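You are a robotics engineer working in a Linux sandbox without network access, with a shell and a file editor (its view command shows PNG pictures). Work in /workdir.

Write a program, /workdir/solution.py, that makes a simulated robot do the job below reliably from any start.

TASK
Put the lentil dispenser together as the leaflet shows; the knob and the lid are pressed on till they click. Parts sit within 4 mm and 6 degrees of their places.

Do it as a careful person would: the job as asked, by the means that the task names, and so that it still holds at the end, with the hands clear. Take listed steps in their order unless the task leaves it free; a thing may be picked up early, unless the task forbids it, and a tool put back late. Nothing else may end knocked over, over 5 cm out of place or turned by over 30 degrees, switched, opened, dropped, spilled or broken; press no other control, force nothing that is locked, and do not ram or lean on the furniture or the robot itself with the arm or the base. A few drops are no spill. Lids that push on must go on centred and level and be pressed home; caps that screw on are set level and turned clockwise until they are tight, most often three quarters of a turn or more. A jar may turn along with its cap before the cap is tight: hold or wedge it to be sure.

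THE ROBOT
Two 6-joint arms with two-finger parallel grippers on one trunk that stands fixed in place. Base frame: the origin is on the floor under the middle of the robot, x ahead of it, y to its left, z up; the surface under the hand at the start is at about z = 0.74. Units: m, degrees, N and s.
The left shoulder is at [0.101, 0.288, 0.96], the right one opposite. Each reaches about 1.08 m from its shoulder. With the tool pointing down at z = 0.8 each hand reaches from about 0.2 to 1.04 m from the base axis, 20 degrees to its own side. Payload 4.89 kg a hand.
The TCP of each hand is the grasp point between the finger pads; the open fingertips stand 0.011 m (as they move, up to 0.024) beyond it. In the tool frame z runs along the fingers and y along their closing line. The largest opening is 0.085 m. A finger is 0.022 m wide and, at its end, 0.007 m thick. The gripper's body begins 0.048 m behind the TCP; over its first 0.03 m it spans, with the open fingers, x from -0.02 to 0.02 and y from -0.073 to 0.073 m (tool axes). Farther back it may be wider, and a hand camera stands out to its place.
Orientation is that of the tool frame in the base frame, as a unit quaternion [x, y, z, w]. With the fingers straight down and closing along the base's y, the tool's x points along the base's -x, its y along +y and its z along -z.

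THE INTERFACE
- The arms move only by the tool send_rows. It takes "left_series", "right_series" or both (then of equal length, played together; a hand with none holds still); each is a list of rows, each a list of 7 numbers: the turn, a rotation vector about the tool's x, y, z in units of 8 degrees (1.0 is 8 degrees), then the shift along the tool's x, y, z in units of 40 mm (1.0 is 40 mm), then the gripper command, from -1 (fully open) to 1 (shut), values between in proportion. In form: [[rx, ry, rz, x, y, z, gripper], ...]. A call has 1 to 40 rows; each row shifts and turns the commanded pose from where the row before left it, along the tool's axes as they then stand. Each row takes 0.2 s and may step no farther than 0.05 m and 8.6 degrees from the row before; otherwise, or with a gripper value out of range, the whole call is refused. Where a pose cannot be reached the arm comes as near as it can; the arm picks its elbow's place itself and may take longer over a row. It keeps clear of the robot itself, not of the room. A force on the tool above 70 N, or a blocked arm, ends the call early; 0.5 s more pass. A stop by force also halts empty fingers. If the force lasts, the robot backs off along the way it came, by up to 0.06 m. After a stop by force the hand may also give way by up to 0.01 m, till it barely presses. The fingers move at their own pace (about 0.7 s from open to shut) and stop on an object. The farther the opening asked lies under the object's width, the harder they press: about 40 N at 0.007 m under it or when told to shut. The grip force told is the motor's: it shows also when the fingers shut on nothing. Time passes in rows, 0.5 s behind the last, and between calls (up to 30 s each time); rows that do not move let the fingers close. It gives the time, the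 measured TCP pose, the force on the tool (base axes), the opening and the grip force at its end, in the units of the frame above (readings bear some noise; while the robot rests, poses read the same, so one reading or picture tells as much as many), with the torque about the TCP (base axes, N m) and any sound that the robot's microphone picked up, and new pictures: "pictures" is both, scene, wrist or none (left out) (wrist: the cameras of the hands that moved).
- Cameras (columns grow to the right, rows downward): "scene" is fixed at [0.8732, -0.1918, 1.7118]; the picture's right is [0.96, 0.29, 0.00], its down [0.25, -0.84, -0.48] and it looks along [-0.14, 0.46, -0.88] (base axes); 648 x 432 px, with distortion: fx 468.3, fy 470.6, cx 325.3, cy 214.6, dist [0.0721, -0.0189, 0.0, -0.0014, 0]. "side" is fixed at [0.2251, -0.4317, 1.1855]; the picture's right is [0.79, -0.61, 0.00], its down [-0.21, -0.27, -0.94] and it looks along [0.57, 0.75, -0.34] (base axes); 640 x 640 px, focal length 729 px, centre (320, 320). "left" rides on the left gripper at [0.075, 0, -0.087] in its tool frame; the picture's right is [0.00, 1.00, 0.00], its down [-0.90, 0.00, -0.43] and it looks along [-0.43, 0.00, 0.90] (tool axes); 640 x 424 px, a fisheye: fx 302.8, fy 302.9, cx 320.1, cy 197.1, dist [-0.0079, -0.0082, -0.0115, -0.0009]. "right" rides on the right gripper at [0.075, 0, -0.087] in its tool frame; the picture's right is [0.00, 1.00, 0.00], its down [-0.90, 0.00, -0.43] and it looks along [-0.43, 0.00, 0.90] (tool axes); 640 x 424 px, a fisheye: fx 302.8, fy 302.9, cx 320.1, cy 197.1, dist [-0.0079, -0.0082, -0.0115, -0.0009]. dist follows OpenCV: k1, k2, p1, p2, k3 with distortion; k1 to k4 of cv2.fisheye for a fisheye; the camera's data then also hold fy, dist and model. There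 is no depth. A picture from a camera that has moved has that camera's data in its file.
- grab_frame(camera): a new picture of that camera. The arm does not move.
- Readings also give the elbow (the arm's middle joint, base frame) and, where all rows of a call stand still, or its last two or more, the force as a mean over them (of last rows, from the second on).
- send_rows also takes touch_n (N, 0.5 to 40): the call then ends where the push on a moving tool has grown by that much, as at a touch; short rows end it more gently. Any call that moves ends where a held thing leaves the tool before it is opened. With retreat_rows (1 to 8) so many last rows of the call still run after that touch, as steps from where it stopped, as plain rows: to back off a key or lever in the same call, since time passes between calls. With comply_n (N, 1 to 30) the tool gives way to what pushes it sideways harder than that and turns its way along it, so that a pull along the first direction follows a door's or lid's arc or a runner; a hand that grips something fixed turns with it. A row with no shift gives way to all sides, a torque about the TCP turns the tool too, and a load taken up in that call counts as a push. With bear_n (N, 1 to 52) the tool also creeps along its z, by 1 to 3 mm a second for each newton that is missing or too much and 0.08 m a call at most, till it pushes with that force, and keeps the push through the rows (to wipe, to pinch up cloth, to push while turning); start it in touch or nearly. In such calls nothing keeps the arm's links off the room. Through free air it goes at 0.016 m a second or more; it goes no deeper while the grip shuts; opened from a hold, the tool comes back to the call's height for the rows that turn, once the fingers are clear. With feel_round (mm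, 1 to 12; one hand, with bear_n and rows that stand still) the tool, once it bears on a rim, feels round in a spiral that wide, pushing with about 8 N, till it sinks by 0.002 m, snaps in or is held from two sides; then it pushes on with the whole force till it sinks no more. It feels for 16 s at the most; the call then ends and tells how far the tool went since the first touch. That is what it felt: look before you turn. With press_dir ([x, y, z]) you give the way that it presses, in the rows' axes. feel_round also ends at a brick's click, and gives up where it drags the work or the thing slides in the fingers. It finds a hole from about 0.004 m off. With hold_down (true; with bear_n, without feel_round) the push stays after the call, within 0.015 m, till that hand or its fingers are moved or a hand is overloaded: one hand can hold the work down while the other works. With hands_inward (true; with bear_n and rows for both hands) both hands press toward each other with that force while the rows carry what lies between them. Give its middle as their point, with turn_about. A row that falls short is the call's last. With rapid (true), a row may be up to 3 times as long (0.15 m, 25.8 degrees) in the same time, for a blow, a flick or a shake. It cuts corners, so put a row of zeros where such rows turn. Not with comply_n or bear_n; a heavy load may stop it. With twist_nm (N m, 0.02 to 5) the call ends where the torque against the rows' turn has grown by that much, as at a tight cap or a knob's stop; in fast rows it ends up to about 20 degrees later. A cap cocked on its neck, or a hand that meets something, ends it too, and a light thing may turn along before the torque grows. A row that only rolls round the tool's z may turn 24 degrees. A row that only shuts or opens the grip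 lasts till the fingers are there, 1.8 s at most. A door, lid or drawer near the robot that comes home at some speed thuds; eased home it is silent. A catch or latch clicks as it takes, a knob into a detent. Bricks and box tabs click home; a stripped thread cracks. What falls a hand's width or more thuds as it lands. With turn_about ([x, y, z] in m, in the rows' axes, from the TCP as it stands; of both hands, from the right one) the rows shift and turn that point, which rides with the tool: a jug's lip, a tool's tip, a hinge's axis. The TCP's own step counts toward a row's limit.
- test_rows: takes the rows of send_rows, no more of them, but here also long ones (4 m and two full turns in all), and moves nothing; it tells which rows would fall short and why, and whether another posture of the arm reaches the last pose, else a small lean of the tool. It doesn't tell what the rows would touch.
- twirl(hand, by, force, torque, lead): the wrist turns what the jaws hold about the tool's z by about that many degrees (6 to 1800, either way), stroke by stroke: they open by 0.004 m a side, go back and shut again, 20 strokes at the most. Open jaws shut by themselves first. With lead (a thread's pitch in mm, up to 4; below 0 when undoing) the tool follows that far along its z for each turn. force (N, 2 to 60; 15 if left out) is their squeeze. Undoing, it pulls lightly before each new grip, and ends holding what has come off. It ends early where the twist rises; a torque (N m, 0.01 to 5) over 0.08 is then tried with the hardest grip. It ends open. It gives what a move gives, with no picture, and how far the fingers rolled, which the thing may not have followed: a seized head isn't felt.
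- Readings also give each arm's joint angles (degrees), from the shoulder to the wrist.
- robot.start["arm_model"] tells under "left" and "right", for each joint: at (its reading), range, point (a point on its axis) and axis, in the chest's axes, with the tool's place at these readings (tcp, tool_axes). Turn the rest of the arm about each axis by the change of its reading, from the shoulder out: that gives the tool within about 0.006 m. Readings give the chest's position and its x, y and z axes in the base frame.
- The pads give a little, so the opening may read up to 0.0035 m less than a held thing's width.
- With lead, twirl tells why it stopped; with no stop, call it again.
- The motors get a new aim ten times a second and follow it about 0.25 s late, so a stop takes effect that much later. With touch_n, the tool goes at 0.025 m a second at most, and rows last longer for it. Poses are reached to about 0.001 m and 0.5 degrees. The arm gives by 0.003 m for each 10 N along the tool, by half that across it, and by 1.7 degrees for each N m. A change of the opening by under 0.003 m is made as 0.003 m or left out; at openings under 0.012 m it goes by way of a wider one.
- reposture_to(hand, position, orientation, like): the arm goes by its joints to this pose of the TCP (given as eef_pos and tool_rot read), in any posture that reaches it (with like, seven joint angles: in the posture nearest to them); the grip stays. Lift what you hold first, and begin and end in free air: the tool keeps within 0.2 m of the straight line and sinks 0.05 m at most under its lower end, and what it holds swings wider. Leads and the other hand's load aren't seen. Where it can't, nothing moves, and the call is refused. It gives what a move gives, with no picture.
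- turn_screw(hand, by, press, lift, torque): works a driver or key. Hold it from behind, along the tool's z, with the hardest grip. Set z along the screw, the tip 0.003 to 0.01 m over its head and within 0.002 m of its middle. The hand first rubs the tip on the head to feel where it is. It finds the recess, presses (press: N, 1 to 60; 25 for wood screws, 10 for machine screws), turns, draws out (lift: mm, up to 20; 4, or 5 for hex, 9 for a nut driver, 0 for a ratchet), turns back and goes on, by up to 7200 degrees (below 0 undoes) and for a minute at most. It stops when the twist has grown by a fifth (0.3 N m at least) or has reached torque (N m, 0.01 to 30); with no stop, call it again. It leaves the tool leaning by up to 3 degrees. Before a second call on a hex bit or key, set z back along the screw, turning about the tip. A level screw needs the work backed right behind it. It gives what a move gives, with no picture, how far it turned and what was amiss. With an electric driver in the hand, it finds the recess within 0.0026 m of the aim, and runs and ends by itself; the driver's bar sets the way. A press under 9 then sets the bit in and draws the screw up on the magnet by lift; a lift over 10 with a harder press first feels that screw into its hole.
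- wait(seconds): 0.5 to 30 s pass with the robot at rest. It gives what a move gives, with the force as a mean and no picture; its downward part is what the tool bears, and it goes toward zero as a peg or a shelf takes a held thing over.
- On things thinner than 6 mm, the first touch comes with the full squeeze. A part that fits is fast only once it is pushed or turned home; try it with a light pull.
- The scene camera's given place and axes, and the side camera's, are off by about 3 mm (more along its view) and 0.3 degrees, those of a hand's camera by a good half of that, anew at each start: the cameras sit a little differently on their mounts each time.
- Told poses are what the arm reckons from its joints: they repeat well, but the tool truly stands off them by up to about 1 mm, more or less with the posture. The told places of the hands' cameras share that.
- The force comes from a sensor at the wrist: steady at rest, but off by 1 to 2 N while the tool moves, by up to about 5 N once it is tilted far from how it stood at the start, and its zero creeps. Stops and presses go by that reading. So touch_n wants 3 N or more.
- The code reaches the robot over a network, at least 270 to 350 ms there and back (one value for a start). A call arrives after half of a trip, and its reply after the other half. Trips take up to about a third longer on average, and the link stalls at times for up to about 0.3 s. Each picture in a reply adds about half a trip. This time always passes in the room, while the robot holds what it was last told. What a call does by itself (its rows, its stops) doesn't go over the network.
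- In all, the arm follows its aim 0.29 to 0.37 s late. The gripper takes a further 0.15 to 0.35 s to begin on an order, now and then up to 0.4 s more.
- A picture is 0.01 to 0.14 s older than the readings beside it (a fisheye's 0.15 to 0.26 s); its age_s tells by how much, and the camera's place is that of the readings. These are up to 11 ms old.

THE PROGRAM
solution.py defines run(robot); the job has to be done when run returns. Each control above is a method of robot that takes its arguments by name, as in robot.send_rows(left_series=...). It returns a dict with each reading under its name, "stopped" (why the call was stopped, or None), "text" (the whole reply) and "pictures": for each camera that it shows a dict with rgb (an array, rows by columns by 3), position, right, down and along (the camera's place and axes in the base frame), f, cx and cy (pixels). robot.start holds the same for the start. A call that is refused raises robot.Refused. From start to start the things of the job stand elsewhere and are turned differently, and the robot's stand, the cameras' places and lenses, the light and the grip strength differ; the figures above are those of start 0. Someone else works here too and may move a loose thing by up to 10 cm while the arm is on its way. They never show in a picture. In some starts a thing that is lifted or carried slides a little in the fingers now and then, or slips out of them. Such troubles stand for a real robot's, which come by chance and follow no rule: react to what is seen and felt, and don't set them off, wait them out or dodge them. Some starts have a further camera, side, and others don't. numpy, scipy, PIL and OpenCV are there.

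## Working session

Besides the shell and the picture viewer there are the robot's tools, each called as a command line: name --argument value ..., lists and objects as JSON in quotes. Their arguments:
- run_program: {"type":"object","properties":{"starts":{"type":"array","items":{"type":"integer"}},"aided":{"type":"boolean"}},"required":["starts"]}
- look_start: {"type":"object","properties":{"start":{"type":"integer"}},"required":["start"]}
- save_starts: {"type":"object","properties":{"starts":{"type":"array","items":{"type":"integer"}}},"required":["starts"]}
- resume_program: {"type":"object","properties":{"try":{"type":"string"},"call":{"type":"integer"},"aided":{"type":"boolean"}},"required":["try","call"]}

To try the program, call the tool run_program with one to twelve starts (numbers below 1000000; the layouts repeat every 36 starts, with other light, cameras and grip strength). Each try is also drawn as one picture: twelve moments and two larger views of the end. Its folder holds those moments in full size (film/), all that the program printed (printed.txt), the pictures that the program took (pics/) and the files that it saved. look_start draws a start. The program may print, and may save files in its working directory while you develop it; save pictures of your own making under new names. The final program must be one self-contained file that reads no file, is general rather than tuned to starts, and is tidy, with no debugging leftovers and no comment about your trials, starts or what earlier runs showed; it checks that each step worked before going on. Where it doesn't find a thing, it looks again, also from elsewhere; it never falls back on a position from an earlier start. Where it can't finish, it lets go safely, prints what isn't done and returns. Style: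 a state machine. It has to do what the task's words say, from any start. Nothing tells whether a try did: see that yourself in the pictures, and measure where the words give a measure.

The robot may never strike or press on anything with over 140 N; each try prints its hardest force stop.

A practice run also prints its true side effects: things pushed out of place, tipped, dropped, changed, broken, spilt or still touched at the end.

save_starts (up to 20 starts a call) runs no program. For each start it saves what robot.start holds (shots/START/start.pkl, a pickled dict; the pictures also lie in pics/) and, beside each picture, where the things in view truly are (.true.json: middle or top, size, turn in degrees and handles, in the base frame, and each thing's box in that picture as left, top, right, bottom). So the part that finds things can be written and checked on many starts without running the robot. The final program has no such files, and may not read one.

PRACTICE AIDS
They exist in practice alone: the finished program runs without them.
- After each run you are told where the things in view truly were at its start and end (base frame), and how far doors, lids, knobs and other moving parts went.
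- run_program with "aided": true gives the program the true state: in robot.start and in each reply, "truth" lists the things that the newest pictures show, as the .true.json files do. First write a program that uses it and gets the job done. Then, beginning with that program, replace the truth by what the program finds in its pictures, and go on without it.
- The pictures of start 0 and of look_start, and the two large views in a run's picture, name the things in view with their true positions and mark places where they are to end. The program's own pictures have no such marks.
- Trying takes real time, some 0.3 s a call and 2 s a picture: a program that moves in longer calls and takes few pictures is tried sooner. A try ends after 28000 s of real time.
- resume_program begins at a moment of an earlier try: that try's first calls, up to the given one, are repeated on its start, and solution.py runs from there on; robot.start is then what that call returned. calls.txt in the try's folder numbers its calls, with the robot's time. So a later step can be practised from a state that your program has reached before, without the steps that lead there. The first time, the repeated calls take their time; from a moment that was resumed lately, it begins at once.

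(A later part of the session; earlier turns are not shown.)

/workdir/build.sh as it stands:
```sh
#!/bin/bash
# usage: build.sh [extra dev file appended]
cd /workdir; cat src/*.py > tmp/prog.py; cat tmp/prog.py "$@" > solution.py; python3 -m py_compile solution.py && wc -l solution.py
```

View /workdir/runs/032_start68/film.png

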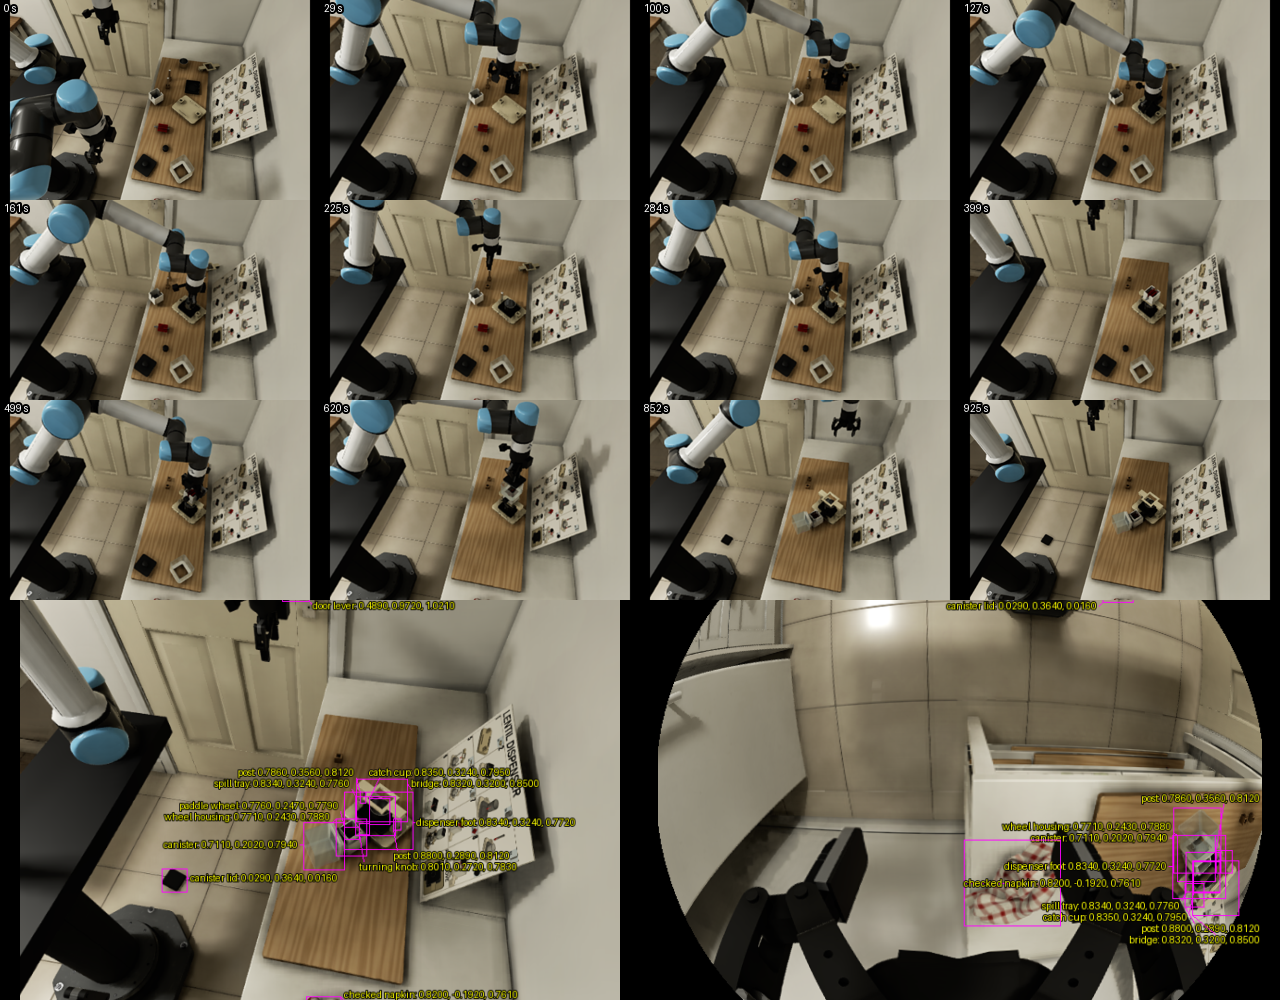

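```bash
cd /workdir; cat src/e_world.py; cat dev/probe.py; cat dev/sheet2.py
```

```text
# ------------------------------------------------------ the room and its things

SURE, LIKELY, FAINT = 0.5, 0.36, 0.27        # scores of a fit
LOOSE = spread(4, 4, 4, 5, 5, 5)


def lowest(thing):
    corners = apply(thing.pose, thing.shape.mesh.corners)
    return corners[corners[:, 2].argmin()]


def top_side(thing):
    """The direction, in the base frame, of that side of a part which comes nearest to lying up."""
    ups = (thing.pose @ thing.shape.turns)[:, :3, :3] @ unit(np.array(thing.shape.ups)).T
    return max(np.moveaxis(ups, 1, 2).reshape(-1, 3), key=lambda up: up[2])


def lies_flat(thing):
    return angle_between(top_side(thing), Z) < 1


def is_upright(thing):
    """Whether a part rests about as it usually does."""
    return bool(((thing.pose @ thing.shape.turns)[:, 2, :3] @ thing.shape.ups[0]).max() > 0.65)


def tipped(thing, tilt, level):
    """The thing turned about its middle and set down on this level."""
    thing = thing.at(pose(thing.centre) @ tilt @ pose(-thing.centre) @ thing.pose)
    return thing.at(moved(thing.pose, Z * (level - lowest(thing)[2])))


def fit_resting(thing, views, others, doubt=3.0, tries=8):
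    """Fits a part that lies flat on something or leans from its lowest point; doubt is in mm."""
    if lies_flat(thing):
        return Fit([thing], spread(doubt, doubt, 0.7, 0.05, 0.05, doubt), views, others).settle(tries)
    return Fit([thing], spread(doubt, doubt, 1, 3, 3, doubt), views, others, pose(lowest(thing))).settle(2 * tries)


def nearest_like(thing, target):
    """Of the poses in which a part looks the same, the one that is nearest to the target."""
    return min(thing.pose @ thing.shape.turns, key=lambda T: angle(T, target))


def misfit(thing, target):
    """How far a part is from a pose, in m and degrees; a round part may be turned about its axis."""
    T, centre = nearest_like(thing, target), thing.shape.mesh.centre
    round_part = thing.name in ('cup', 'wheel', 'knob')
    return (float(norm(apply(T, centre) - apply(target, centre))),
            angle_between(T[:3, 2], target[:3, 2]) if round_part else angle(T, target))


def doubles(thing):
    """The thing, and the same in the poses that it could be mistaken in."""
    twins = [thing.at(thing.pose @ T) for T in thing.shape.doubles]
    if lies_flat(thing):
        twins = [tipped(twin, align(top_side(twin), Z), lowest(thing)[2]) for twin in twins]
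    return [thing, *twins]


def bore_votes(fit):
    """The knob's ends differ only by the black bore in one: the views that bear its pose out, less the others."""
    votes = 0
    for view, (level, outward) in product(fit.views, ((0, -1), (20, 1))):
        eye = apply(inverse(fit.pose), view.camera[:3, 3])
        if outward * unit(eye - level * MM * Z)[2] > 0.6:
            rings = np.array(circles((1, level), (2.5, level), (8, level), (10, level))) * MM
            grey = view.sample(view.project(apply(fit.pose, rings))).mean(-1)
            votes += 1 if (grey[:2].mean() < 0.42 * np.median(grey[2:])) == (outward < 0) else -1
    return votes


def likeliest(fits):
    """Of the fits of a thing's doubles; the first has the benefit of the doubt."""
    knob = fits[0].things[0].name == 'knob'
    return max(fits, key=lambda fit: fit.evidence() + 5 * (fit is fits[0]) + (40 * bore_votes(fit) if knob else 0))


class World:
    def __init__(self, board):
        self.board = Thing('board', BOARD, board)
        self.leaflet = Thing('leaflet', LEAFLET, board @ shift(0.17, 0, TABLE_Z - BOARD_Z))
        self.parts = {name: Thing(name, SHAPES[name.split()[-1]]) for name in ('foot', *SEATS)}
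        self.leaflet_doubt = 0.06
        self.cloths = Blocks([], [])
        self.lean = STRAIGHT
        self.sway = np.eye(4)       # just how the head stands off upright, in the foot's frame
        self.last_seen = {}
        self.mirages = []           # finds that a closer look did not bear out

    @property
    def foot(self):
        return self.parts['foot']

    def known(self, without=()):
        return [thing for thing in self.parts.values() if thing.pose is not None and thing not in without]

    def missing(self):
        return [thing for thing in self.parts.values() if thing.pose is None and not thing.seated]

    def dispenser(self):
        return [thing for thing in self.known() if thing.seated]

    def seat(self, thing):
        return self.parts[SEATS[thing.name].carrier].pose @ SEATS[thing.name].place

    def upright(self, thing):
        """A part's pose in the dispenser when that stands straight."""
        seat = SEATS.get(thing.name)
        return self.upright(self.parts[seat.carrier]) @ seat.place if seat else thing.pose

    def swayed(self, thing, sway):
        """A part's pose in the dispenser when the head stands off upright by this motion."""
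        T = self.upright(thing)
        if thing.name in HEAD:
            return self.foot.pose @ sway @ inverse(self.foot.pose) @ T
        return T @ align(Z, apply(sway, 98 * MM * Z) - 14 * MM * Z) if thing.shape is SHAPES['post'] else T

    def arrange(self):
        """Brings the seated parts in line with the foot's pose and the sway."""
        for part in self.parts.values():
            if part.seated:
                part.pose = self.swayed(part, self.sway)

    def set_lean(self, lean):
        self.lean, self.sway = lean, leaning(*lean)
        self.arrange()

    def stands_straight(self):
        return norm(apply(self.sway, 0.23 * Z) - 0.23 * Z) < 4 * MM and angle(self.sway, np.eye(4)) < 2.5

    def measure_dispenser(self, views, doubt):
        """Fits the seated parts to the views, for each way that they may lean; tells whether they are seen.

        doubt is in mm. Once the knob weighs on the head, that and the foot are also fitted each by itself.
        Wheel and knob are left out, as they turn and slide freely.
        """
        top_heavy = self.parts['knob'].seated
        parts = [part for part in self.dispenser() if part.name not in ('wheel', 'knob')]
        base, head = parts[:3], [part for part in parts if part.name in HEAD]
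        leans = [self.lean] + [lean for lean in LEANS if head and lean != self.lean]
        slop = spread(doubt, doubt, doubt / 2, 0.1, 0.1, doubt / 2)
        fits = [Fit([part.at(self.swayed(part, leaning(*lean))) for part in parts], slop, views, self.covers(parts))
                for lean in leans]
        scores = [fit.settle(int(4 * doubt)).score() for fit in fits]
        best = int(np.argmax([scores[0] + (0.05 if top_heavy else 0.1), *scores[1:]]))
        if scores[best] < FAINT:
            return False
        self.foot.pose = fits[best].pose
        self.set_lean(leans[best])
        if top_heavy:
            hinge = self.foot.pose @ self.sway @ shift(z=98 * MM)
            slop = spread(1, 1.5, 0.5, 0.2 if self.lean == SLUMPED else 1.5, 0.3, 0.7)
            bridge = Fit(head, slop, views, self.covers(head), hinge).settle(12).pose
            slop = spread(0.3, 1.5, 0.3, 0.05, 0.05, 0.3)
            self.foot.pose = Fit(base, slop, views, self.covers(base), self.foot.pose).settle(8).pose
            self.sway = inverse(self.foot.pose) @ bridge @ inverse(SEATS['bridge'].place)
            self.arrange()
        return True

    def seen_seated(self, thing, views):
        """Whether the views show a part in its seat; if not, it gets the pose near there that they show, or is lost."""
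        seat = self.seat(thing)
        fit = Fit([thing.at(seat)], spread(1.5, 1.5, 1, 1, 1, 2), views, self.covers([thing])).settle(8)
        off, turned = misfit(thing.at(fit.pose), seat)
        thing.seated = thing.seated or fit.score() > FAINT and off < 3.2 * MM and turned < 5
        thing.pose = seat if thing.seated else fit.pose
        if not thing.seated and fit.score() < LIKELY:
            self.lose(thing)
        return thing.seated

    def lose(self, thing):
        """Notes that a part is not where it was thought to be; what sits on the foot goes with it."""
        self.last_seen[thing.name] = thing.at(thing.pose)
        for part in self.dispenser() if thing is self.foot else ():
            part.pose = None
        thing.pose, thing.seated = None, False

    def covers(self, without=()):
        return [self.board, *self.known(without)]

    def furniture(self):
        """The table and the board come first among its blocks."""
        table = block(600, 1500, -756, -16, x=120).at(self.board.pose)
        walls = (block(100, 2400, -756, 1000, x=400) + block(2000, 100, -756, 1000, y=690)).at(self.board.pose)
        leaflet = self.leaflet.blocks.grown((0, self.leaflet_doubt, 0, 0))
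        return table + self.board.blocks + walls + leaflet + self.cloths

    def obstacles(self, without=()):
        return sum((thing.blocks for thing in self.known(without)), self.furniture())

    def overhang(self, points):
        """How far each point lies beyond the board's edges, along x and along y."""
        return np.abs(apply(inverse(self.board.pose), points)[..., :2]) - BOARD_SIZE / 2

    def measure_furniture(self, scene, views):
        self.board.pose = Fit([self.board], spread(8, 8, 0.1, 0.01, 0.01, 0.5), views).settle(16).pose
        sheet = self.board.pose @ shift(0.175, 0, TABLE_Z - BOARD_Z)
        y, z = np.meshgrid(np.arange(-0.34, 0.34, 2 * MM), np.arange(0.03, 0.28, 2 * MM))
        pixels = scene.project(apply(sheet @ SHEET_LEAN, np.stack([0 * y, y, z], -1)))
        grey = np.log(scene.sample(pixels).mean(2) + scene.floor)
        paper = np.percentile(grey, 75, axis=0)
        printed = np.minimum((cv2.dilate(grey, np.ones((9, 9))) - grey > 0.3).mean(0), 0.15)
        sides = np.r_[-np.ones(6), np.ones(6), np.zeros(198), np.ones(6), -np.ones(6)]
        evidence = np.convolve(paper, sides, 'valid') + 0.2 * np.convolve(printed, np.ones(len(sides)), 'valid')
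        middle = y[0, evidence.argmax() + len(sides) // 2]
        rough = Fit([self.leaflet.at(sheet @ shift(y=middle))], spread(5, 5, 2, 0.2, 1, 1), [scene]).settle(16)
        fine = Fit([self.leaflet.at(rough.pose)], spread(7, 14, 1, 0.1, 0.5, 0.5), views).settle(60)
        best = max(rough, fine, key=Fit.score)
        if best.score() > LIKELY:
            self.leaflet.pose, self.leaflet_doubt = best.pose, 5 * MM

    def mark_cloth(self, chart):
        """Takes a large red-checked patch beside the board for a heap of cloth."""
        red = np.uint8(chart.level(6)[BINS + TONES.index('red')] > 0.03)
        patches = cv2.findContours(cv2.morphologyEx(red, cv2.MORPH_CLOSE, np.ones((15, 15))),
                                   cv2.RETR_EXTERNAL, cv2.CHAIN_APPROX_NONE)[0]
        for patch in patches:
            (x, y), (width, depth), yaw = cv2.minAreaRect(np.float32(patch[:, 0, ::-1]))
            place = shift(*(chart.corner + chart.CELL * np.array([x, y])), TABLE_Z) @ turn(Z, yaw)
            width, depth = width * chart.CELL / MM, depth * chart.CELL / MM
            if min(width, depth) > 60 and self.overhang(place[:3, 3])[1] > 0:
                self.cloths += block(width, depth, 0, 50, min(width, depth) / 3).at(place)

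    def guesses(self, thing, chart, usual):
        """Poses in which the chart may show a part: upright on the board if usual, else any way and anywhere."""
        shape, middle, half = thing.shape, self.board.pose[:2, 3], BOARD_SIZE / 2
        rests = [shape.resting(up) for up in shape.ups]
        if usual:
            found = chart.search(shape, rests[0], BOARD_Z, (middle - half - 0.02, middle + half + 0.02))
            return [T for _, T in found] + [self.board.pose @ T for T in HOLDERS if shape is SHAPES['post']]
        found = []
        for rest, level in product(rests, (TABLE_Z, TABLE_Z + 8 * MM, BOARD_Z, BOARD_Z + 14 * MM)):
            found += chart.search(shape, rest, level, (middle - half - 0.2, middle + half + 0.2), count=2)
        for out, lean in product((X, -X, Y, -Y), (20, 35)):
            edge, strip = middle + out[:2] * (half + 0.01), np.where(out[:2], 0.03, half + 0.03)
            found += chart.search(shape, rests[0], TABLE_Z, (edge - strip, edge + strip), turn(np.cross(Z, out), lean), 2)
        found.sort(key=lambda guess: -guess[0])
        return [T for _, T in found if self.vacant(thing.at(T))][:10]

    def vacant(self, thing):
        """Whether no part that has been found, nor the leaflet, stands in a thing's place."""
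        solids = sum((other.blocks for other in self.known()), self.leaflet.blocks)
        if thing.shape is SHAPES['post'] and (solids + self.board.blocks).room(thing.centre[None]) < 1.5 * MM:
            return False        # any straight edge looks like a post that is half sunk into it
        return (solids.room(apply(thing.pose, thing.shape.points)) > -4.5 * MM
                and solids.room(thing.blocks.frames[:, :3, 3]) > -2 * MM)

    def find(self, chart):
        """Looks for the missing parts, and takes the surest finds first."""
        finds = []
        for usual, needed in ((True, SURE), (False, LIKELY)):
            for thing in self.missing():
                for guess in map(thing.at, self.guesses(thing, chart, usual)):
                    views = best_views(chart.views, guess.centre)
                    fit = likeliest([Fit([twin], LOOSE, views, self.covers()).settle() for twin in doubles(guess)])
                    finds.append((fit.score(), thing.at(fit.pose), views))
            for score, found, views in sorted(finds, key=lambda find: -find[0] - self.odds(find[1])):
                thing = self.parts[found.name]
                if score + min(0.0, self.odds(found)) > needed and thing.pose is None and self.vacant(found):
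                    found.pose = self.rest(found, views).pose
                    if self.vacant(found):
                        thing.pose = found.pose
                        thing.doubtful = score < SURE or self.odds(thing) <= 0 or not lies_flat(thing)

    def odds(self, found):
        """What a find's score gains as the part stands the usual way, and loses as it has been refuted there."""
        refuted = any(mirage.name == found.name and norm(mirage.centre - found.centre) < 0.02 for mirage in self.mirages)
        return 0.18 * (is_upright(found) - refuted)

    def confirm(self, thing, views):
        """Keeps a doubtful find only if close views bear it out."""
        others = self.covers([thing])
        fit = likeliest([Fit([twin], LOOSE, views, others).settle(12) for twin in doubles(thing)])
        fit, thing.doubtful = self.rest(thing.at(fit.pose), views), False
        if fit.score() < LIKELY and views:
            self.refute(thing)
        elif views:
            thing.pose = fit.pose

    def refute(self, thing):
        self.mirages.append(thing.at(thing.pose))
        self.lose(thing)

    def rest(self, thing, views):
        """The fit of a part in the way of resting that suits both the views and what lies under it."""
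        level, others = align(top_side(thing), Z), self.covers([self.parts[thing.name]])
        flat = tipped(thing, level, BOARD_Z)
        points = apply(flat.pose, thing.shape.points)
        base = points[points[:, 2] < points[:, 2].min() + 3 * MM]
        beyond = self.overhang(base)
        borne = np.float32(base[beyond.max(1) < MM, :2] / MM)
        ways = []
        if len(borne) and cv2.pointPolygonTest(cv2.convexHull(borne), tuple(flat.centre[:2] / MM), True) > -3:
            ways.append(flat)
        if beyond.max(1).min() > -4 * MM:
            ways.append(tipped(thing, level, TABLE_Z))
        for axis in np.flatnonzero((beyond.max(0) > 0) & (beyond.min(0) < 0)):
            out = np.eye(3)[axis] * np.sign(flat.centre - self.board.pose[:3, 3])
            ways += [tipped(flat, turn(np.cross(Z, out), lean), TABLE_Z) for lean in (8, 18, 27, 36)]
        free = Fit([thing], LOOSE, views, others).settle(4)
        best = max((fit_resting(way, views, others) for way in ways), default=free,
                   key=lambda fit: fit.score() + 0.05 * lies_flat(fit.things[0]))
        raised = lowest(thing.at(free.pose))[2] > BOARD_Z + 7 * MM or angle_between(top_side(thing.at(free.pose)), Z) > 10
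        return free if raised and free.score() > best.score() + 0.08 else best


# ======== dev instrumentation (not part of the final program)
import pickle,time,traceback
NAMES={'dispenser foot':'foot','spill tray':'tray','catch cup':'cup','post':'post','bridge':'bridge','wheel housing':'housing','paddle wheel':'wheel','turning knob':'knob','canister':'canister','canister lid':'lid'}
np.set_printoptions(suppress=True,precision=1,linewidth=200)
_print=print; TRACE=open('trace.txt','w')
def print(*a):
    _print(*a,file=TRACE,flush=True); t=str(a[0])
    if not(t[:1] in '[ ' or t.endswith('in its place')): _print(*a)
class Spy:
    def __init__(s,r): s.r=r; s.start=r.start; s.Refused=r.Refused; s.t=0; s.n=0; s.truth=[]; s.hook=None; s.real=[0,0]
    def send_rows(s,**k):
        s.hook and s.hook(); t0=time.time(); o=s.r.send_rows(**k); s.real[0]+=time.time()-t0; s.t=o['t']; s.n+=1
        s.text=o['text']; odd=[l for l in s.text.split('\n') if not re.match(r'(t|left_|right_|chest|heard|stopped)\b|left_|right_',l) and l.strip() and "joints allow" not in l]
        if odd: print('   call',s.n,' / '.join(odd)[:300])
        h=[l for l in o['text'].split('\n') if l.startswith('heard')]
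        if h or o['stopped'] and 'as was asked' not in o['stopped']: print('   call',s.n,h,o['stopped'])
        return o
    def grab_frame(s,**k):
        t0=time.time(); o=s.r.grab_frame(**k); s.real[1]+=time.time()-t0; s.truth=o.get('truth',[]); s.n+=1; return o
LOG=[]; SNAPS=[]; RESUME=None
_settle=Fit.settle; FITS=[]
def settle(self,tries=1):
    _settle(self,tries); self.sc=self.score(); FITS.append(self); del FITS[:-20]; return self
Fit.settle=settle
class Probe(Job):
    def look(s,arm):
        v=Job.look(s,arm); s.looked=True
        LOG.append(dict(state=s.state,side=arm.side,pic=v.picture,gap=arm.gap,truth=s.robot.truth,mount=arm.mount,name=s.move and s.move.name,in_hand=s.in_hand,n=s.robot.n,
            other=(s.other(arm).tool,s.other(arm).gap),sway=s.world.sway,poses={k:p.pose for k,p in s.world.parts.items()},seated=[k for k,p in s.world.parts.items() if p.seated],board=s.world.board.pose))
        return v
    def err(s,p):
        c=[t for t in s.robot.truth if NAMES.get(t['name'])==p.name.split()[-1]]
        if not c or p.pose is None: return ''
        t=min(c,key=lambda t:norm(np.array(t['centre'])-p.centre))
        return f"{p.name[:4]}{(p.centre-t['centre'])*1e3} y{t['yaw']:.0f} t{t['tilt']}"
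    def tower(s):
        T={NAMES.get(t['name']):t for t in s.robot.truth}
        if 'foot' not in T: return ''
        f=T['foot']; y=s.world.foot.pose[:3,1] if s.world.foot.pose is not None else Y
        return ''.join(f" {n[:2]}{(np.array(T[n]['centre'])-f['centre'])@y*1e3:.0f}t{T[n]['tilt']}" for n in('bridge','canister','lid') if n in T and (n=='bridge' or s.world.parts[n].seated))
    def press(s,goal,way,zero,firmly):
        a=s.arm; tr=[]; h=None if s.stand is None else s.left; h0=h and h.tool
        def spy(): l=zero-a.force; tr.append(f"{(goal[:3,3]-a.tool[:3,3])@way*1e3:.1f}:{l@way:.0f}/{norm(l-way*(l@way)):.0f}"+(f"h{(h.tool-h0)[:3,3]@way*1e3:.1f}" if h else '')+'!'*a.clicked)
        s.robot.hook=spy
        try: r=Job.press(s,goal,way,zero,firmly)
        finally: spy(); s.robot.hook=None; print('     press',' '.join(tr),'lat',(a.tool-goal)[:3,3]*1e3)
        return r
    def snap(s,state):
        w=s.world; m=s.move; hd=lambda h:h and dict(vars(h))
        return dict(state=state,n=s.robot.n,board=w.board.pose,leaflet=w.leaflet.pose,doubt=w.leaflet_doubt,cloths=(w.cloths.frames,w.cloths.sizes),last_seen={k:t.pose for k,t in w.last_seen.items()},sway=w.sway,lean=w.lean,
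            parts={k:{a:b for a,b in vars(p).items() if a!='shape'} for k,p in w.parts.items()},arms={a.side:dict(mount=a.mount,aim=a.aim,opening=a.opening) for a in(s.left,s.right)},
            move=m and dict(vars(m),arm=m.arm.side,grasp=hd(m.grasp),pick=hd(m.pick),put=hd(m.put)),
            job={k:v for k,v in vars(s).items() if isinstance(v,(int,float,bool,tuple,np.ndarray,type(None))) and k not in('move','world','planner')})
    def restore(s,d):
        s.world=w=World(d['board']); s.planner=Planner(w,s.left,s.right); w.leaflet.pose=d['leaflet']; w.leaflet_doubt=d['doubt']; w.cloths=Blocks(*d['cloths']); w.last_seen={k:w.parts[k].at(p) for k,p in d['last_seen'].items()}; w.sway=d['sway']; w.lean=d['lean']
        for k,v in d['parts'].items(): vars(w.parts[k]).update(v)
        for k,v in d['arms'].items(): vars(getattr(s,k)).update(v)
        m=d['move']; vars(s).update(d['job']); s.robot.n=d['n']
        if m: s.move=Move(**dict(m,arm=getattr(s,m['arm']),grasp=m['grasp'] and Grasp(**m['grasp']),pick=m['pick'] and Hold(**m['pick']),put=m['put'] and Hold(**m['put'])))
        return getattr(s,d['state'])
    def run(s):
        state=s.restore(RESUME) if RESUME else s.locate_board; t00=time.time()
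        while state:
            if s.world: SNAPS.append(s.snap(state.__name__))
            s.state=state.__name__; s.looked=False; FITS.clear(); t0=time.process_time(); held=s.in_hand
            try: nxt=state()
            except (Trouble,GiveUp,s.robot.Refused) as e:
                nxt=s.after(e,state)
                if isinstance(e,Blocked): print('    ',' | '.join(l for l in s.robot.text.split('\n') if re.search('joint|force:|reach|pos',l))[:700], 'aims',s.left.aim[:3,3]*1e3,s.right.aim[:3,3]*1e3)
            except Exception: traceback.print_exc(); nxt=None
            m=s.move; x=''
            if s.state=='choose' and m and m.grasp and nxt==s.approach: x=f"{m.name} {m.arm.side} final={m.final} lean {angle_between(m.pick.tool[:3,2],-Z):.0f}/{angle_between(m.put.tool[:3,2],-Z):.0f} open {m.pick.opening*1e3:.0f} c{m.cost:.1f}"
            if s.looked and m and s.state not in('search','survey','view_foot','confirm'):
                x=' '.join(f'{f.sc*100:.0f}' for f in FITS[-{'aim':20,'check_seat':9,'inspect':9,'push_wheel':9}.get(s.state,1):])+' '+s.err(s.part)
                if s.state in('aim','check_seat') and m.name in SEATS: x+=' '+s.err(s.world.parts[SEATS[m.name].carrier])
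                if s.state=='check_seat' and FITS: f=FITS[-1]; x+=f' tw{np.r_[f.twist[:3]*1e3,np.degrees(f.twist[3:])]}'
                if s.state=='aim' and held is not None and s.in_hand is not None: w=twist_between(np.eye(4),s.in_hand@inverse(held)); x+=f' slip{np.r_[w[:3]*1e3,np.degrees(w[3:])]}'
                if s.state=='grasp': x+=f' gap{s.arm.gap*1e3:.1f} w{s.weight:.1f}'
            if s.looked and s.world.parts['knob'].seated and s.state not in('approach','grasp'): w=twist_between(shift(z=.098),s.world.sway@shift(z=.098)); x+=f' {s.world.lean} sway[{w[1]*1e3:.1f} {np.degrees(w[3]):.1f}] true'+s.tower()
            if s.state in('survey','search','confirm'): x='missing '+str([p.name for p in s.world.missing()])+' doubt '+str([p.name for p in s.world.known() if p.doubtful])+(f' {FITS[-1].sc:.2f}' if FITS else '')
            if x: print(f'[{s.robot.n} t{s.robot.t:.0f}] {s.state} {x}'+(f' cpu{time.process_time()-t0:.0f}' if time.process_time()-t0>4 else ''))
            if s.looked: LOG[-1]['after']={k:p.pose for k,p in s.world.parts.items()}
            state=nxt
        pickle.dump(dict(log=LOG,snaps=SNAPS,start=s.robot.start,mounts=dict(left=s.left.mount,right=s.right.mount)),open('log.pkl','wb')); print('real s',round(time.time()-t00),'rows/pics',np.round(s.robot.real),'cpu',round(time.process_time()),'setbacks',dict(s.setbacks))
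def run(robot): Probe(Spy(robot)).run()
"""sheet2.py RUN:N[:part] ...  -> tmp/v.png: zooms of logged looks with the fitted edges"""
import sys; sys.path[:0]=['/workdir/dev']
from data import *
ims=[]; cache={}
for a in sys.argv[1:]:
    run,n,*name=a.split(':'); L=cache.get(run) or cache.setdefault(run,logged('runs/'+run))
    e=min(L,key=lambda e:abs(e['n']-int(n))); v=e['view']; name=name[0] if name else e['name']
    P={k:p for k,p in e['poses'].items()}; P.update({k:p for k,p in e.get('after',{}).items() if p is not None})
    things={k:Thing(k,SHAPES[k.split()[-1]],p) for k,p in P.items() if p is not None}
    sel=[things[k] for k in e['seated']] if name=='all' else [things[name]]
    f=Fit(sel,LOOSE,[v],[t for t in things.values() if t not in sel])
    c=np.mean([t.centre for t in sel],0); half=1.25*max(t.shape.mesh.radius for t in sel); px=426
    u=v.project(c); s=px/(2*half*v.picture['f']/norm(c-v.camera[:3,3]))
    im=zoom(v,c,half,px,.6)
    for tr in f.traces:
        off,plain,Pp,_=f.measure(tr,2); uv=(v.project(Pp)-u)*s+px/2
        for q,o,p,t in zip(uv,off,plain,tr.trust):
            if t>0: cv2.circle(im,(int(q[0]*8),int(q[1]*8)),9,(0,255,0) if p*np.exp(-.5*(o/1.1)**4)>.5 else (0,0,255),-1,cv2.LINE_AA,3)
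    cv2.putText(im,f"{a[4:]} {e['state']} {f.score():.2f}",(3,14),0,.5,(0,255,255)); ims.append(im)
while len(ims)%3: ims.append(0*ims[0])
cv2.imwrite('/workdir/tmp/v.png',np.vstack([np.hstack(ims[i:i+3]) for i in range(0,len(ims),3)]))
```

```bash
cd /workdir; cat src/d_vision.py
```

```text
# ------------------------------------------------------------------ vision

TABLE_Z, BOARD_Z = 0.74, 0.756
BOARD_SIZE = np.array([0.30, 0.77])
CAMERA = pose((0.075, 0, -0.0875), turn(Y, -25.49)[:3, :3] @ turn(Z, 90)[:3, :3])     # in the tool frame


class View:
    """A picture with its camera's place and, for a hand camera, the hand as it then stood."""

    def __init__(self, picture, arm=None):
        self.picture, self.arm = picture, arm
        axes = np.array([picture['right'], picture['down'], picture['along']], float).T
        self.told = pose(picture['position'], Rotation.from_matrix(axes).as_matrix())
        self.image = cv2.GaussianBlur(picture['rgb'].astype(np.float32), (0, 0), 0.7)
        self.tool = self.told @ inverse(CAMERA)
        self.hands = [(gripper_at(arm.gap).mesh, self.tool)] if arm else []
        self.floor = 0.25 * float(np.percentile(self.image[::4, ::4], 75))      # contrast is judged above this

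    @property
    def camera(self):
        return self.told @ shift(*self.arm.mount) if self.arm else self.told

    def pixels(self, q):
        """Where points given in the camera's frame show."""
        picture = self.picture
        k = picture.get('dist', np.zeros(5))
        off_axis = np.maximum(norm(q[..., :2]), 1e-9)
        t = np.arctan2(off_axis, q[..., 2])
        if picture.get('model') == 'fisheye':
            r = np.where(t < 1.08, t * (1 + t ** 2 * (k[0] + t ** 2 * (k[1] + t ** 2 * (k[2] + t ** 2 * k[3])))), 9)
        else:
            r = np.tan(np.minimum(t, 0.9))
            r = r * (1 + r ** 2 * (k[0] + r ** 2 * k[1]))
        focal = (picture['f'], picture.get('fy', picture['f']))
        return q[..., :2] * (r / off_axis)[..., None] * focal + (picture['cx'], picture['cy'])

    def project(self, points):
        return self.pixels(apply(inverse(self.camera), points))

    def framed(self, pixels, border=5):
        height, width = self.image.shape[:2]
        return ((pixels > border) & (pixels < (width - border, height - border))).all(-1)

    def sample(self, pixels, image=None):
        pixels = pixels.astype(np.float32)
        return cv2.remap(self.image if image is None else image, pixels[..., 0], pixels[..., 1], cv2.INTER_LINEAR)

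    def rays(self, step):
        """The directions, in the frame of a hand's camera, of every step-th pixel."""
        height, width = self.image.shape[:2]
        middle = (self.picture['cx'], self.picture['cy'])
        grid = np.stack(np.meshgrid(np.arange(step // 2, width, step), np.arange(step // 2, height, step)), -1) - middle
        angles = np.linspace(0, 1.07, 200)
        radii = self.pixels(np.c_[np.sin(angles), 0 * angles, np.cos(angles)])[:, 0] - middle[0]
        t = np.interp(norm(grid), radii, angles)[..., None]
        return np.concatenate([unit(grid) * np.sin(t), np.cos(t)], -1)

    @cached_property
    def open(self):
        """A mask that is zero where the hand's own fingers show."""
        if self.arm is None:
            return np.ones(self.image.shape[:2], np.float32)
        rays, eye = self.rays(4), CAMERA @ shift(*self.arm.mount)
        covered = self.hands[0][0].hides(eye[:3, 3], apply(eye, rays.reshape(-1, 3))).reshape(rays.shape[:2])
        mask = cv2.resize(np.float32(~covered), self.image.shape[1::-1], interpolation=cv2.INTER_NEAREST)
        return cv2.erode(mask, np.ones((15, 15), np.uint8))

    def shows(self, point):
        pixel = self.project(point[None, None])
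        return bool(self.framed(pixel, 20).all() and self.sample(pixel, self.open).all())

    def plan(self, corner, size, cell, height):
        """The picture as seen from above on a level plane (rows along x), and where that is valid."""
        x, y = np.meshgrid(*(c + cell * np.arange(n) for c, n in zip(corner, size)), indexing='ij')
        pixels = self.project(np.stack([x, y, np.full_like(x, height)], -1))
        return self.sample(pixels), self.sample(pixels, self.open) * self.framed(pixels)


def best_views(views, point):
    """The nearest views of a point, all from one hand, since the two arms do not quite agree."""
    near = sorted((view for view in views if view.shows(point)), key=lambda view: norm(view.camera[:3, 3] - point))
    return [view for view in near if view.arm is near[0].arm][:3]


def warmth(rgb):
    return (rgb[..., 0] - rgb[..., 2]) / (rgb[..., 0] + rgb[..., 2] + 12)


def find_board(views):
    """The board's pose, as the rectangle that is warmer in colour than what lies round it, and by how much."""
    corner, cell, size = np.array([0.3, -0.6]), 5 * MM, (200, 360)
    inner = np.round(BOARD_SIZE / cell).astype(int) // 2 * 2 + 1
    contrast, weight = 0, 1e-6
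    for view in views:
        rgb, valid = view.plan(corner, size, cell, BOARD_Z)
        layers = np.dstack([warmth(rgb) * valid, valid])
        core, whole, wide = (cv2.boxFilter(layers, -1, tuple(inner[::-1] + extra), normalize=False,
                                           borderType=cv2.BORDER_CONSTANT) for extra in (-10, 0, 10))
        rim, surround = whole - core, wide - whole
        seen = np.minimum(rim[..., 1], surround[..., 1])
        contrast += seen * (rim[..., 0] / (rim[..., 1] + 1) - surround[..., 0] / (surround[..., 1] + 1))
        weight += seen
    score = contrast / (weight + 1000)
    best = np.unravel_index(score.argmax(), size)
    return shift(*(corner + cell * np.array(best)), BOARD_Z), float(score[best])


@dataclass(eq=False)
class Thing:
    name: str
    shape: Shape
    pose: np.ndarray = None     # None while it is not known where it is
    seated: bool = False
    doubtful: bool = False      # whether it was found in an odd pose or faintly, and wants a closer look

    def at(self, T):
        return Thing(self.name, self.shape, T)

    @property
    def centre(self):
        return apply(self.pose, self.shape.mesh.centre)

    @property
    def blocks(self):
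        return self.shape.blocks.at(self.pose)


@dataclass
class Trace:
    """Points on the edges of a thing that should show in a view, in the thing's frame."""
    thing: Thing
    view: View
    points: np.ndarray
    directions: np.ndarray
    inward: np.ndarray          # +1 or -1 on the outline, by the side that the thing is on; else 0
    trust: np.ndarray           # how surely an edge shows there


GUESSES = np.vstack([np.zeros(6), 3.4 * qmc.Halton(6, scramble=False).random(61)[1:] - 1.7])


class Fit:
    """The motion that pulls some things, as one body, onto the edges that some views show.

    slop is how far they may be off, along and about the axes of frame; others are the things that may hide them.
    """

    def __init__(self, things, slop, views, others=(), frame=None):
        self.things, self.slop, self.views, self.others = [copy(thing) for thing in things], slop, views, others
        self.frame = pose(things[0].centre) if frame is None else frame
        self.twist = np.zeros(6)
        self.retrace()

    @property
    def motion(self):
        return twisted(self.frame, self.twist) @ inverse(self.frame)

    @property
    def pose(self):
        return self.motion @ self.things[0].pose

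    def retrace(self):
        self.traces = [trace for trace in starmap(self.trace, product(self.things, self.views)) if trace]

    def trace(self, thing, view):
        T, mesh, eye = self.motion @ thing.pose, thing.shape.mesh, view.camera[:3, 3]
        own_eye = apply(inverse(T), eye)
        pixel = norm(own_eye - mesh.centre) / view.picture['f']
        if not view.framed(view.project(apply(T, mesh.corners))).any():
            return None
        points, directions = mesh.contour(own_eye, max(3 * pixel, mesh.radius / 25))
        across = np.cross(unit(points - own_eye), directions)
        world = apply(T, points)
        shown = (norm(across) > 0.3) & view.framed(view.project(world), 8)
        covers = [(other.shape.mesh, self.motion @ other.pose) for other in self.things if other is not thing]
        for cover, place in covers + [(other.shape.mesh, other.pose) for other in self.others] + view.hands:
            to_cover, to_own = apply(place, cover.centre) - eye, apply(T, mesh.centre) - eye
            apart = np.radians(angle_between(to_cover, to_own))
            if apart < 1.2 * (cover.radius / norm(to_cover) + mesh.radius / norm(to_own)):
                shown[shown] = ~cover.hides(apply(inverse(place), eye), apply(inverse(place), world[shown]))
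        if shown.sum() < 12:
            return None
        points, across = points[shown], unit(across[shown])
        sides = [mesh.depth(own_eye, points + side * 1.5 * pixel * across) < 9 for side in (1, -1)]
        inward = sides[0].astype(int) - sides[1]
        trust = np.where(inward != 0, 1.0, (sides[0] & sides[1]) * (0.0 if thing.shape.tone == 'dark' else 0.4))
        return Trace(thing, view, points, directions[shown], inward, trust)

    def measure(self, trace, radius):
        """How far off, in pixels, the nearest fitting edge lies at each point, and how plain it is.

        Also gives the points, and how many pixels each goes across its edge for a shift along x, y and z.
        """
        view, T = trace.view, self.motion @ trace.thing.pose
        points, along, camera = apply(T, trace.points), trace.directions @ T[:3, :3].T, view.camera
        across = unit(np.cross(points - camera[:3, 3], along))
        pixels, ahead, aside = view.project(np.stack([points, points + 1e-5 * along, points + 1e-5 * across]))
        tangent = unit(ahead - pixels)
        normal = tangent[:, ::-1] * (1, -1)
        gain = dot(aside - pixels, normal) / 1e-5
        normal *= np.sign(gain)[:, None]
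        steps = 0.5 * np.arange(-int(2 * radius) - 3, int(2 * radius) + 4)
        comb = pixels[:, None] + steps[:, None] * normal[:, None]
        strands = [view.sample(comb + k * tangent[:, None]) for k in (-1.5, 0, 1.5)]
        profile = sum(strands) / 3
        rise = (profile[:, 4:] - profile[:, :-4])
        level = profile[:, 2:-2].mean(2) + view.floor
        strength = norm(rise) / level
        lengthwise = norm(strands[2] - strands[0])[:, 2:-2] / level
        if trace.thing.shape.tone == 'dark':
            strength = strength * (rise.sum(2) * trace.inward[:, None] <= 0)
        before, here, after = strength[:, :-2], strength[:, 1:-1], strength[:, 2:]
        plain = np.clip((here - 0.8 * lengthwise[:, 1:-1]) / 0.16, 0, 1.5) * ((here >= before) & (here > after))
        at = np.arange(len(points)), (plain * np.exp(-1.2 * (steps[3:-3] / radius) ** 2)).argmax(1)
        peak = 0.5 * (before - after)[at] / np.minimum((before - 2 * here + after)[at], -1e-6)
        offset = steps[3:-3][at[1]] + 0.5 * np.clip(peak, -0.5, 0.5)
        return offset, np.minimum(plain[at], 1), points, across * np.abs(gain)[:, None]

    def refine(self, radii):
        """A step of weighted least squares for each radius, in pixels, within which edges are looked for."""
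        for radius in radii:
            frame = twisted(self.frame, self.twist)
            matrix, pull = np.diag(self.slop ** -2), -self.twist / self.slop ** 2
            for trace in self.traces:
                offset, plain, points, gain = self.measure(trace, radius)
                weight = 0.5 * np.sqrt(plain * (0.15 + trace.trust)) / (1 + (offset / (0.3 * radius + 0.2)) ** 2)
                rows = np.c_[gain @ frame[:3, :3], np.cross(points - frame[:3, 3], gain) @ frame[:3, :3]]
                rows = rows * weight[:, None]
                matrix, pull = matrix + rows.T @ rows, pull + rows.T @ (offset * weight)
            self.twist = self.twist + np.linalg.solve(matrix, pull)

    def attempt(self, twist, radii):
        self.twist = twist
        self.refine(radii)
        return self.score() - 0.002 * norm(self.twist / self.slop) ** 2, self.twist

    def settle(self, tries=1):
        """Refines so many guesses from within the slop, then some round the best, and goes on with the best of all."""
        results = [self.attempt(guess * self.slop, (6, 4, 3, 2.5, 2)) for guess in GUESSES[:tries]]
        best = max(results, key=lambda result: result[0])[1]
        results += [self.attempt(best + 0.5 * guess * self.slop, (4, 3, 2)) for guess in GUESSES[1:tries]]
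        self.twist = max(results, key=lambda result: result[0])[1]
        self.retrace()
        self.refine((3, 2, 2, 1.5))
        return self

    def tally(self):
        """How many of the edge points in sight the pictures bear out, and how many there are."""
        found, expected = 0.0, 0.0
        for trace in self.traces:
            offset, plain, _, _ = self.measure(trace, 2)
            found += trace.trust @ (plain * np.exp(-0.5 * (offset / 1.1) ** 4))
            expected += trace.trust.sum() * trace.thing.shape.plainness
        return found, expected

    def score(self):
        found, expected = self.tally()
        return found / (expected + 6)

    def evidence(self):
        """For comparing poses of one thing: unlike the score, it does not favour those that show few edges."""
        found, expected = self.tally()
        return found - 0.3 * expected


def aim_camera(arm, views):
    """Finds how the camera sits on its mount from the open finger pads in its pictures; tells how well that fits."""
    arm.mount, own = np.zeros(3), [copy(view) for view in views]
    for view in own:
        view.told, view.hands = CAMERA, []
    fit = Fit([Thing('pads', PADS, np.eye(4))], spread(1.8, 1.8, 3, 0.01, 0.01, 0.01), own).settle(60)
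    arm.mount = -fit.twist[:3] @ CAMERA[:3, :3]
    return fit


BINS = 8                        # directions of edges
TONES = ('dark', 'red', 'pale')


def features(view, board):
    """For each pixel: how plainly a level edge of each heading runs there, how well it has each tone, and 1."""
    image = view.image
    gx, gy = (cv2.Sobel(image, -1, *order) / 4 for order in ((1, 0), (0, 1)))
    xx, yy, xy = dot(gx, gx), dot(gy, gy), dot(gx, gy)
    slant = 0.5 * np.arctan2(2 * xy, xx - yy)[..., None]
    strength = np.sqrt(np.hypot(2 * xy, xx - yy)) / (image.mean(2) + view.floor)
    rays = view.rays(1) @ view.camera[:3, :3].T
    tangent = np.cos(slant) * np.gradient(rays, axis=0) - np.sin(slant) * np.gradient(rays, axis=1)
    plane = np.cross(rays, tangent)
    course = np.arctan2(plane[..., 0], -plane[..., 1])
    plain = np.clip((strength - 0.05) / 0.2, 0, 1)
    layers = [cv2.dilate(np.float32(plain * np.cos(course - np.pi * k / BINS) ** 12), np.ones((3, 3), np.uint8))
              for k in range(BINS)]
    layers = [cv2.GaussianBlur(layer - 0.5 * sum(layers) / BINS, (0, 0), 1.0) for layer in layers]
    rgb, valid = view.plan(board[:2, 3] - BOARD_SIZE / 2, (30, 77), 0.01, BOARD_Z)
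    wood = rgb[valid > 0] if (valid > 0).sum() > 50 else image.reshape(-1, 3)
    red, green, blue = np.moveaxis(image / np.median(wood[warmth(wood) >= np.median(warmth(wood))], axis=0), -1, 0)
    tones = ((0.5 - red) / 0.2, (red - 1.6 * green) / 0.12, (blue - 1.15) / 0.3)
    return np.float32(np.dstack([*layers, *np.clip(tones, 0, 1), 1 + 0 * red]) * view.open[..., None])


class Chart:
    """What some views agree on, level by level above the table: the ground on which parts are searched for."""
    CELL, LEVEL = 2.5 * MM, 4 * MM

    def __init__(self, views, board):
        self.views, self.maps = views, [features(view, board) for view in views]
        self.corner, self.size = board[:2, 3] - (0.27, 0.6), (270, 500)
        self.levels = {}

    def level(self, index):
        if index not in self.levels:
            x, y = np.meshgrid(*(c + self.CELL * (5 * np.arange(n // 5) + 2) for c, n in zip(self.corner, self.size)),
                               indexing='ij')
            points = np.stack([x, y, np.full_like(x, TABLE_Z + self.LEVEL * index)], -1)
            total = 0
            for view, layers in zip(self.views, self.maps):
                pixels, reach = view.project(points), norm(points - view.camera[:3, 3])
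                inside = cv2.erode(np.float32(view.framed(pixels)), np.ones((3, 3), np.uint8))
                pixels, weight = (cv2.resize(np.float32(a), self.size[::-1]) for a in (pixels, inside * (0.3 / reach) ** 4))
                total = total + view.sample(pixels, layers) * weight[..., None]
            self.levels[index] = np.ascontiguousarray(np.moveaxis(total[..., :-1] / (total[..., -1:] + 0.25), -1, 0))
        return self.levels[index]

    def marks(self, shape, T):
        """The marks that a shape in the pose T leaves on the chart: points, their layers and their weights."""
        mesh = shape.mesh
        eye = apply(inverse(T), apply(T, mesh.centre) + 2 * Z)
        points, directions = mesh.contour(eye, mesh.radius / 7)
        directions = directions @ T[:3, :3].T
        level = np.abs(directions[:, 2]) < 0.7
        if shape.tone == 'dark':
            across = unit(np.cross(points - eye, directions @ T[:3, :3])) * 4 * MM
            level &= np.maximum(mesh.depth(eye, points + across), mesh.depth(eye, points - across)) > 9
        points, courses = apply(T, points[level]), np.arctan2(directions[level, 1], directions[level, 0])
        spots = apply(T, mesh.centre) + mesh.radius * np.array(list(product(*[np.linspace(-0.8, 0.8, 8)] * 2, [0])))
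        depth = mesh.depth(eye, apply(inverse(T), spots))
        top = apply(T, eye)
        spots = (top + (spots - top) * depth[:, None])[depth < 9]
        return points, courses, spots if shape.tone in TONES + ('clear',) else spots[:0]

    def search(self, shape, rest, height, region, lean=np.eye(4), count=3):
        """The best (score, pose) of a shape that rests so, turned any way and then leant, in a region (low, high)."""
        points, courses, spots = self.marks(shape, rest)
        tone = BINS + TONES.index(shape.tone if shape.tone in TONES else 'pale')
        turns = rest @ shape.turns @ inverse(rest)
        period = 360 / sum(turns[:, 2, 2] > 0.999)
        step = np.degrees(4 * MM / norm(points[:, :2]).max())
        yaws = [0.0] if period < 20 else np.arange(0, period, period / np.ceil(period / step))
        margin = int(shape.mesh.radius / self.CELL) + 12
        low, high = (np.clip(((edge - self.corner) / self.CELL).astype(int), margin, np.array(self.size) - margin)
                     for edge in region)
        if (high <= low).any():
            return []
        best, poses = np.full(high - low, -1, np.float32), []
        which = np.zeros(high - low, int)
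        for yaw in yaws:
            T = lean @ turn(Z, yaw)
            T = shift(z=height - apply(T @ rest, shape.mesh.corners)[:, 2].min()) @ T
            poses.append(T @ rest)
            layers = np.round((courses + np.radians(yaw)) / np.pi * BINS).astype(int) % BINS
            score = self.gather(apply(T, points), layers, low, high)
            if len(spots):
                score = score * (0.3 + 0.7 * self.gather(apply(T, spots), np.full(len(spots), tone), low, high))
            which[score > best] = len(poses) - 1
            best = np.maximum(best, score)
        found = []
        for _ in range(count):
            i, j = np.unravel_index(best.argmax(), best.shape)
            found.append((float(best[i, j]), shift(*(self.corner + self.CELL * (low + (i, j)))) @ poses[which[i, j]]))
            best[max(0, i - 6):i + 7, max(0, j - 6):j + 7] = -1
        return found

    def gather(self, points, layers, low, high):
        total = np.zeros(high - low, np.float32)
        cells = np.round(points[:, :2] / self.CELL).astype(int)
        levels = np.round((points[:, 2] - TABLE_Z) / self.LEVEL).astype(int)
        for (i, j), level, layer in zip(cells, levels, layers):
            total += self.level(level)[layer, low[0] + i:high[0] + i, low[1] + j:high[1] + j]
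        return total / len(points)
```

```bash
cd /workdir; ./build.sh dev/probe.py >/dev/null; grep -n "" runs/032_start68/calls.txt | sed -n 258,284p | cut -c1-200; python3 dev/sheet2.py 032_start68:259 032_start68:266 032_start68:270 032_start68:282:canister 032_start68:282:all 032_start68:296:all
```

```text
258:258 529.9 s send_rows
259:259 531.4 s send_rows
260:260 536.9 s send_rows
261:261 538.4 s send_rows
262:262 539.8 s send_rows
263:263 541.2 s send_rows
264:264 542.5 s send_rows
265:265 542.8 s grab_frame
266:266 548.6 s send_rows
267:267 549.9 s send_rows
268:268 551.3 s send_rows
269:269 552.6 s send_rows
270:270 553.0 s grab_frame
271:271 557.5 s send_rows
272:272 558.9 s send_rows
273:273 560.5 s send_rows
274:274 562.0 s send_rows
275:275 564.0 s send_rows
276:276 565.4 s send_rows
277:277 566.9 s send_rows
278:278 568.3 s send_rows
279:279 569.9 s send_rows
280:280 571.6 s send_rows
281:281 574.0 s send_rows
282:282 574.3 s grab_frame
283:283 579.4 s send_rows
284:284 579.8 s grab_frame
```

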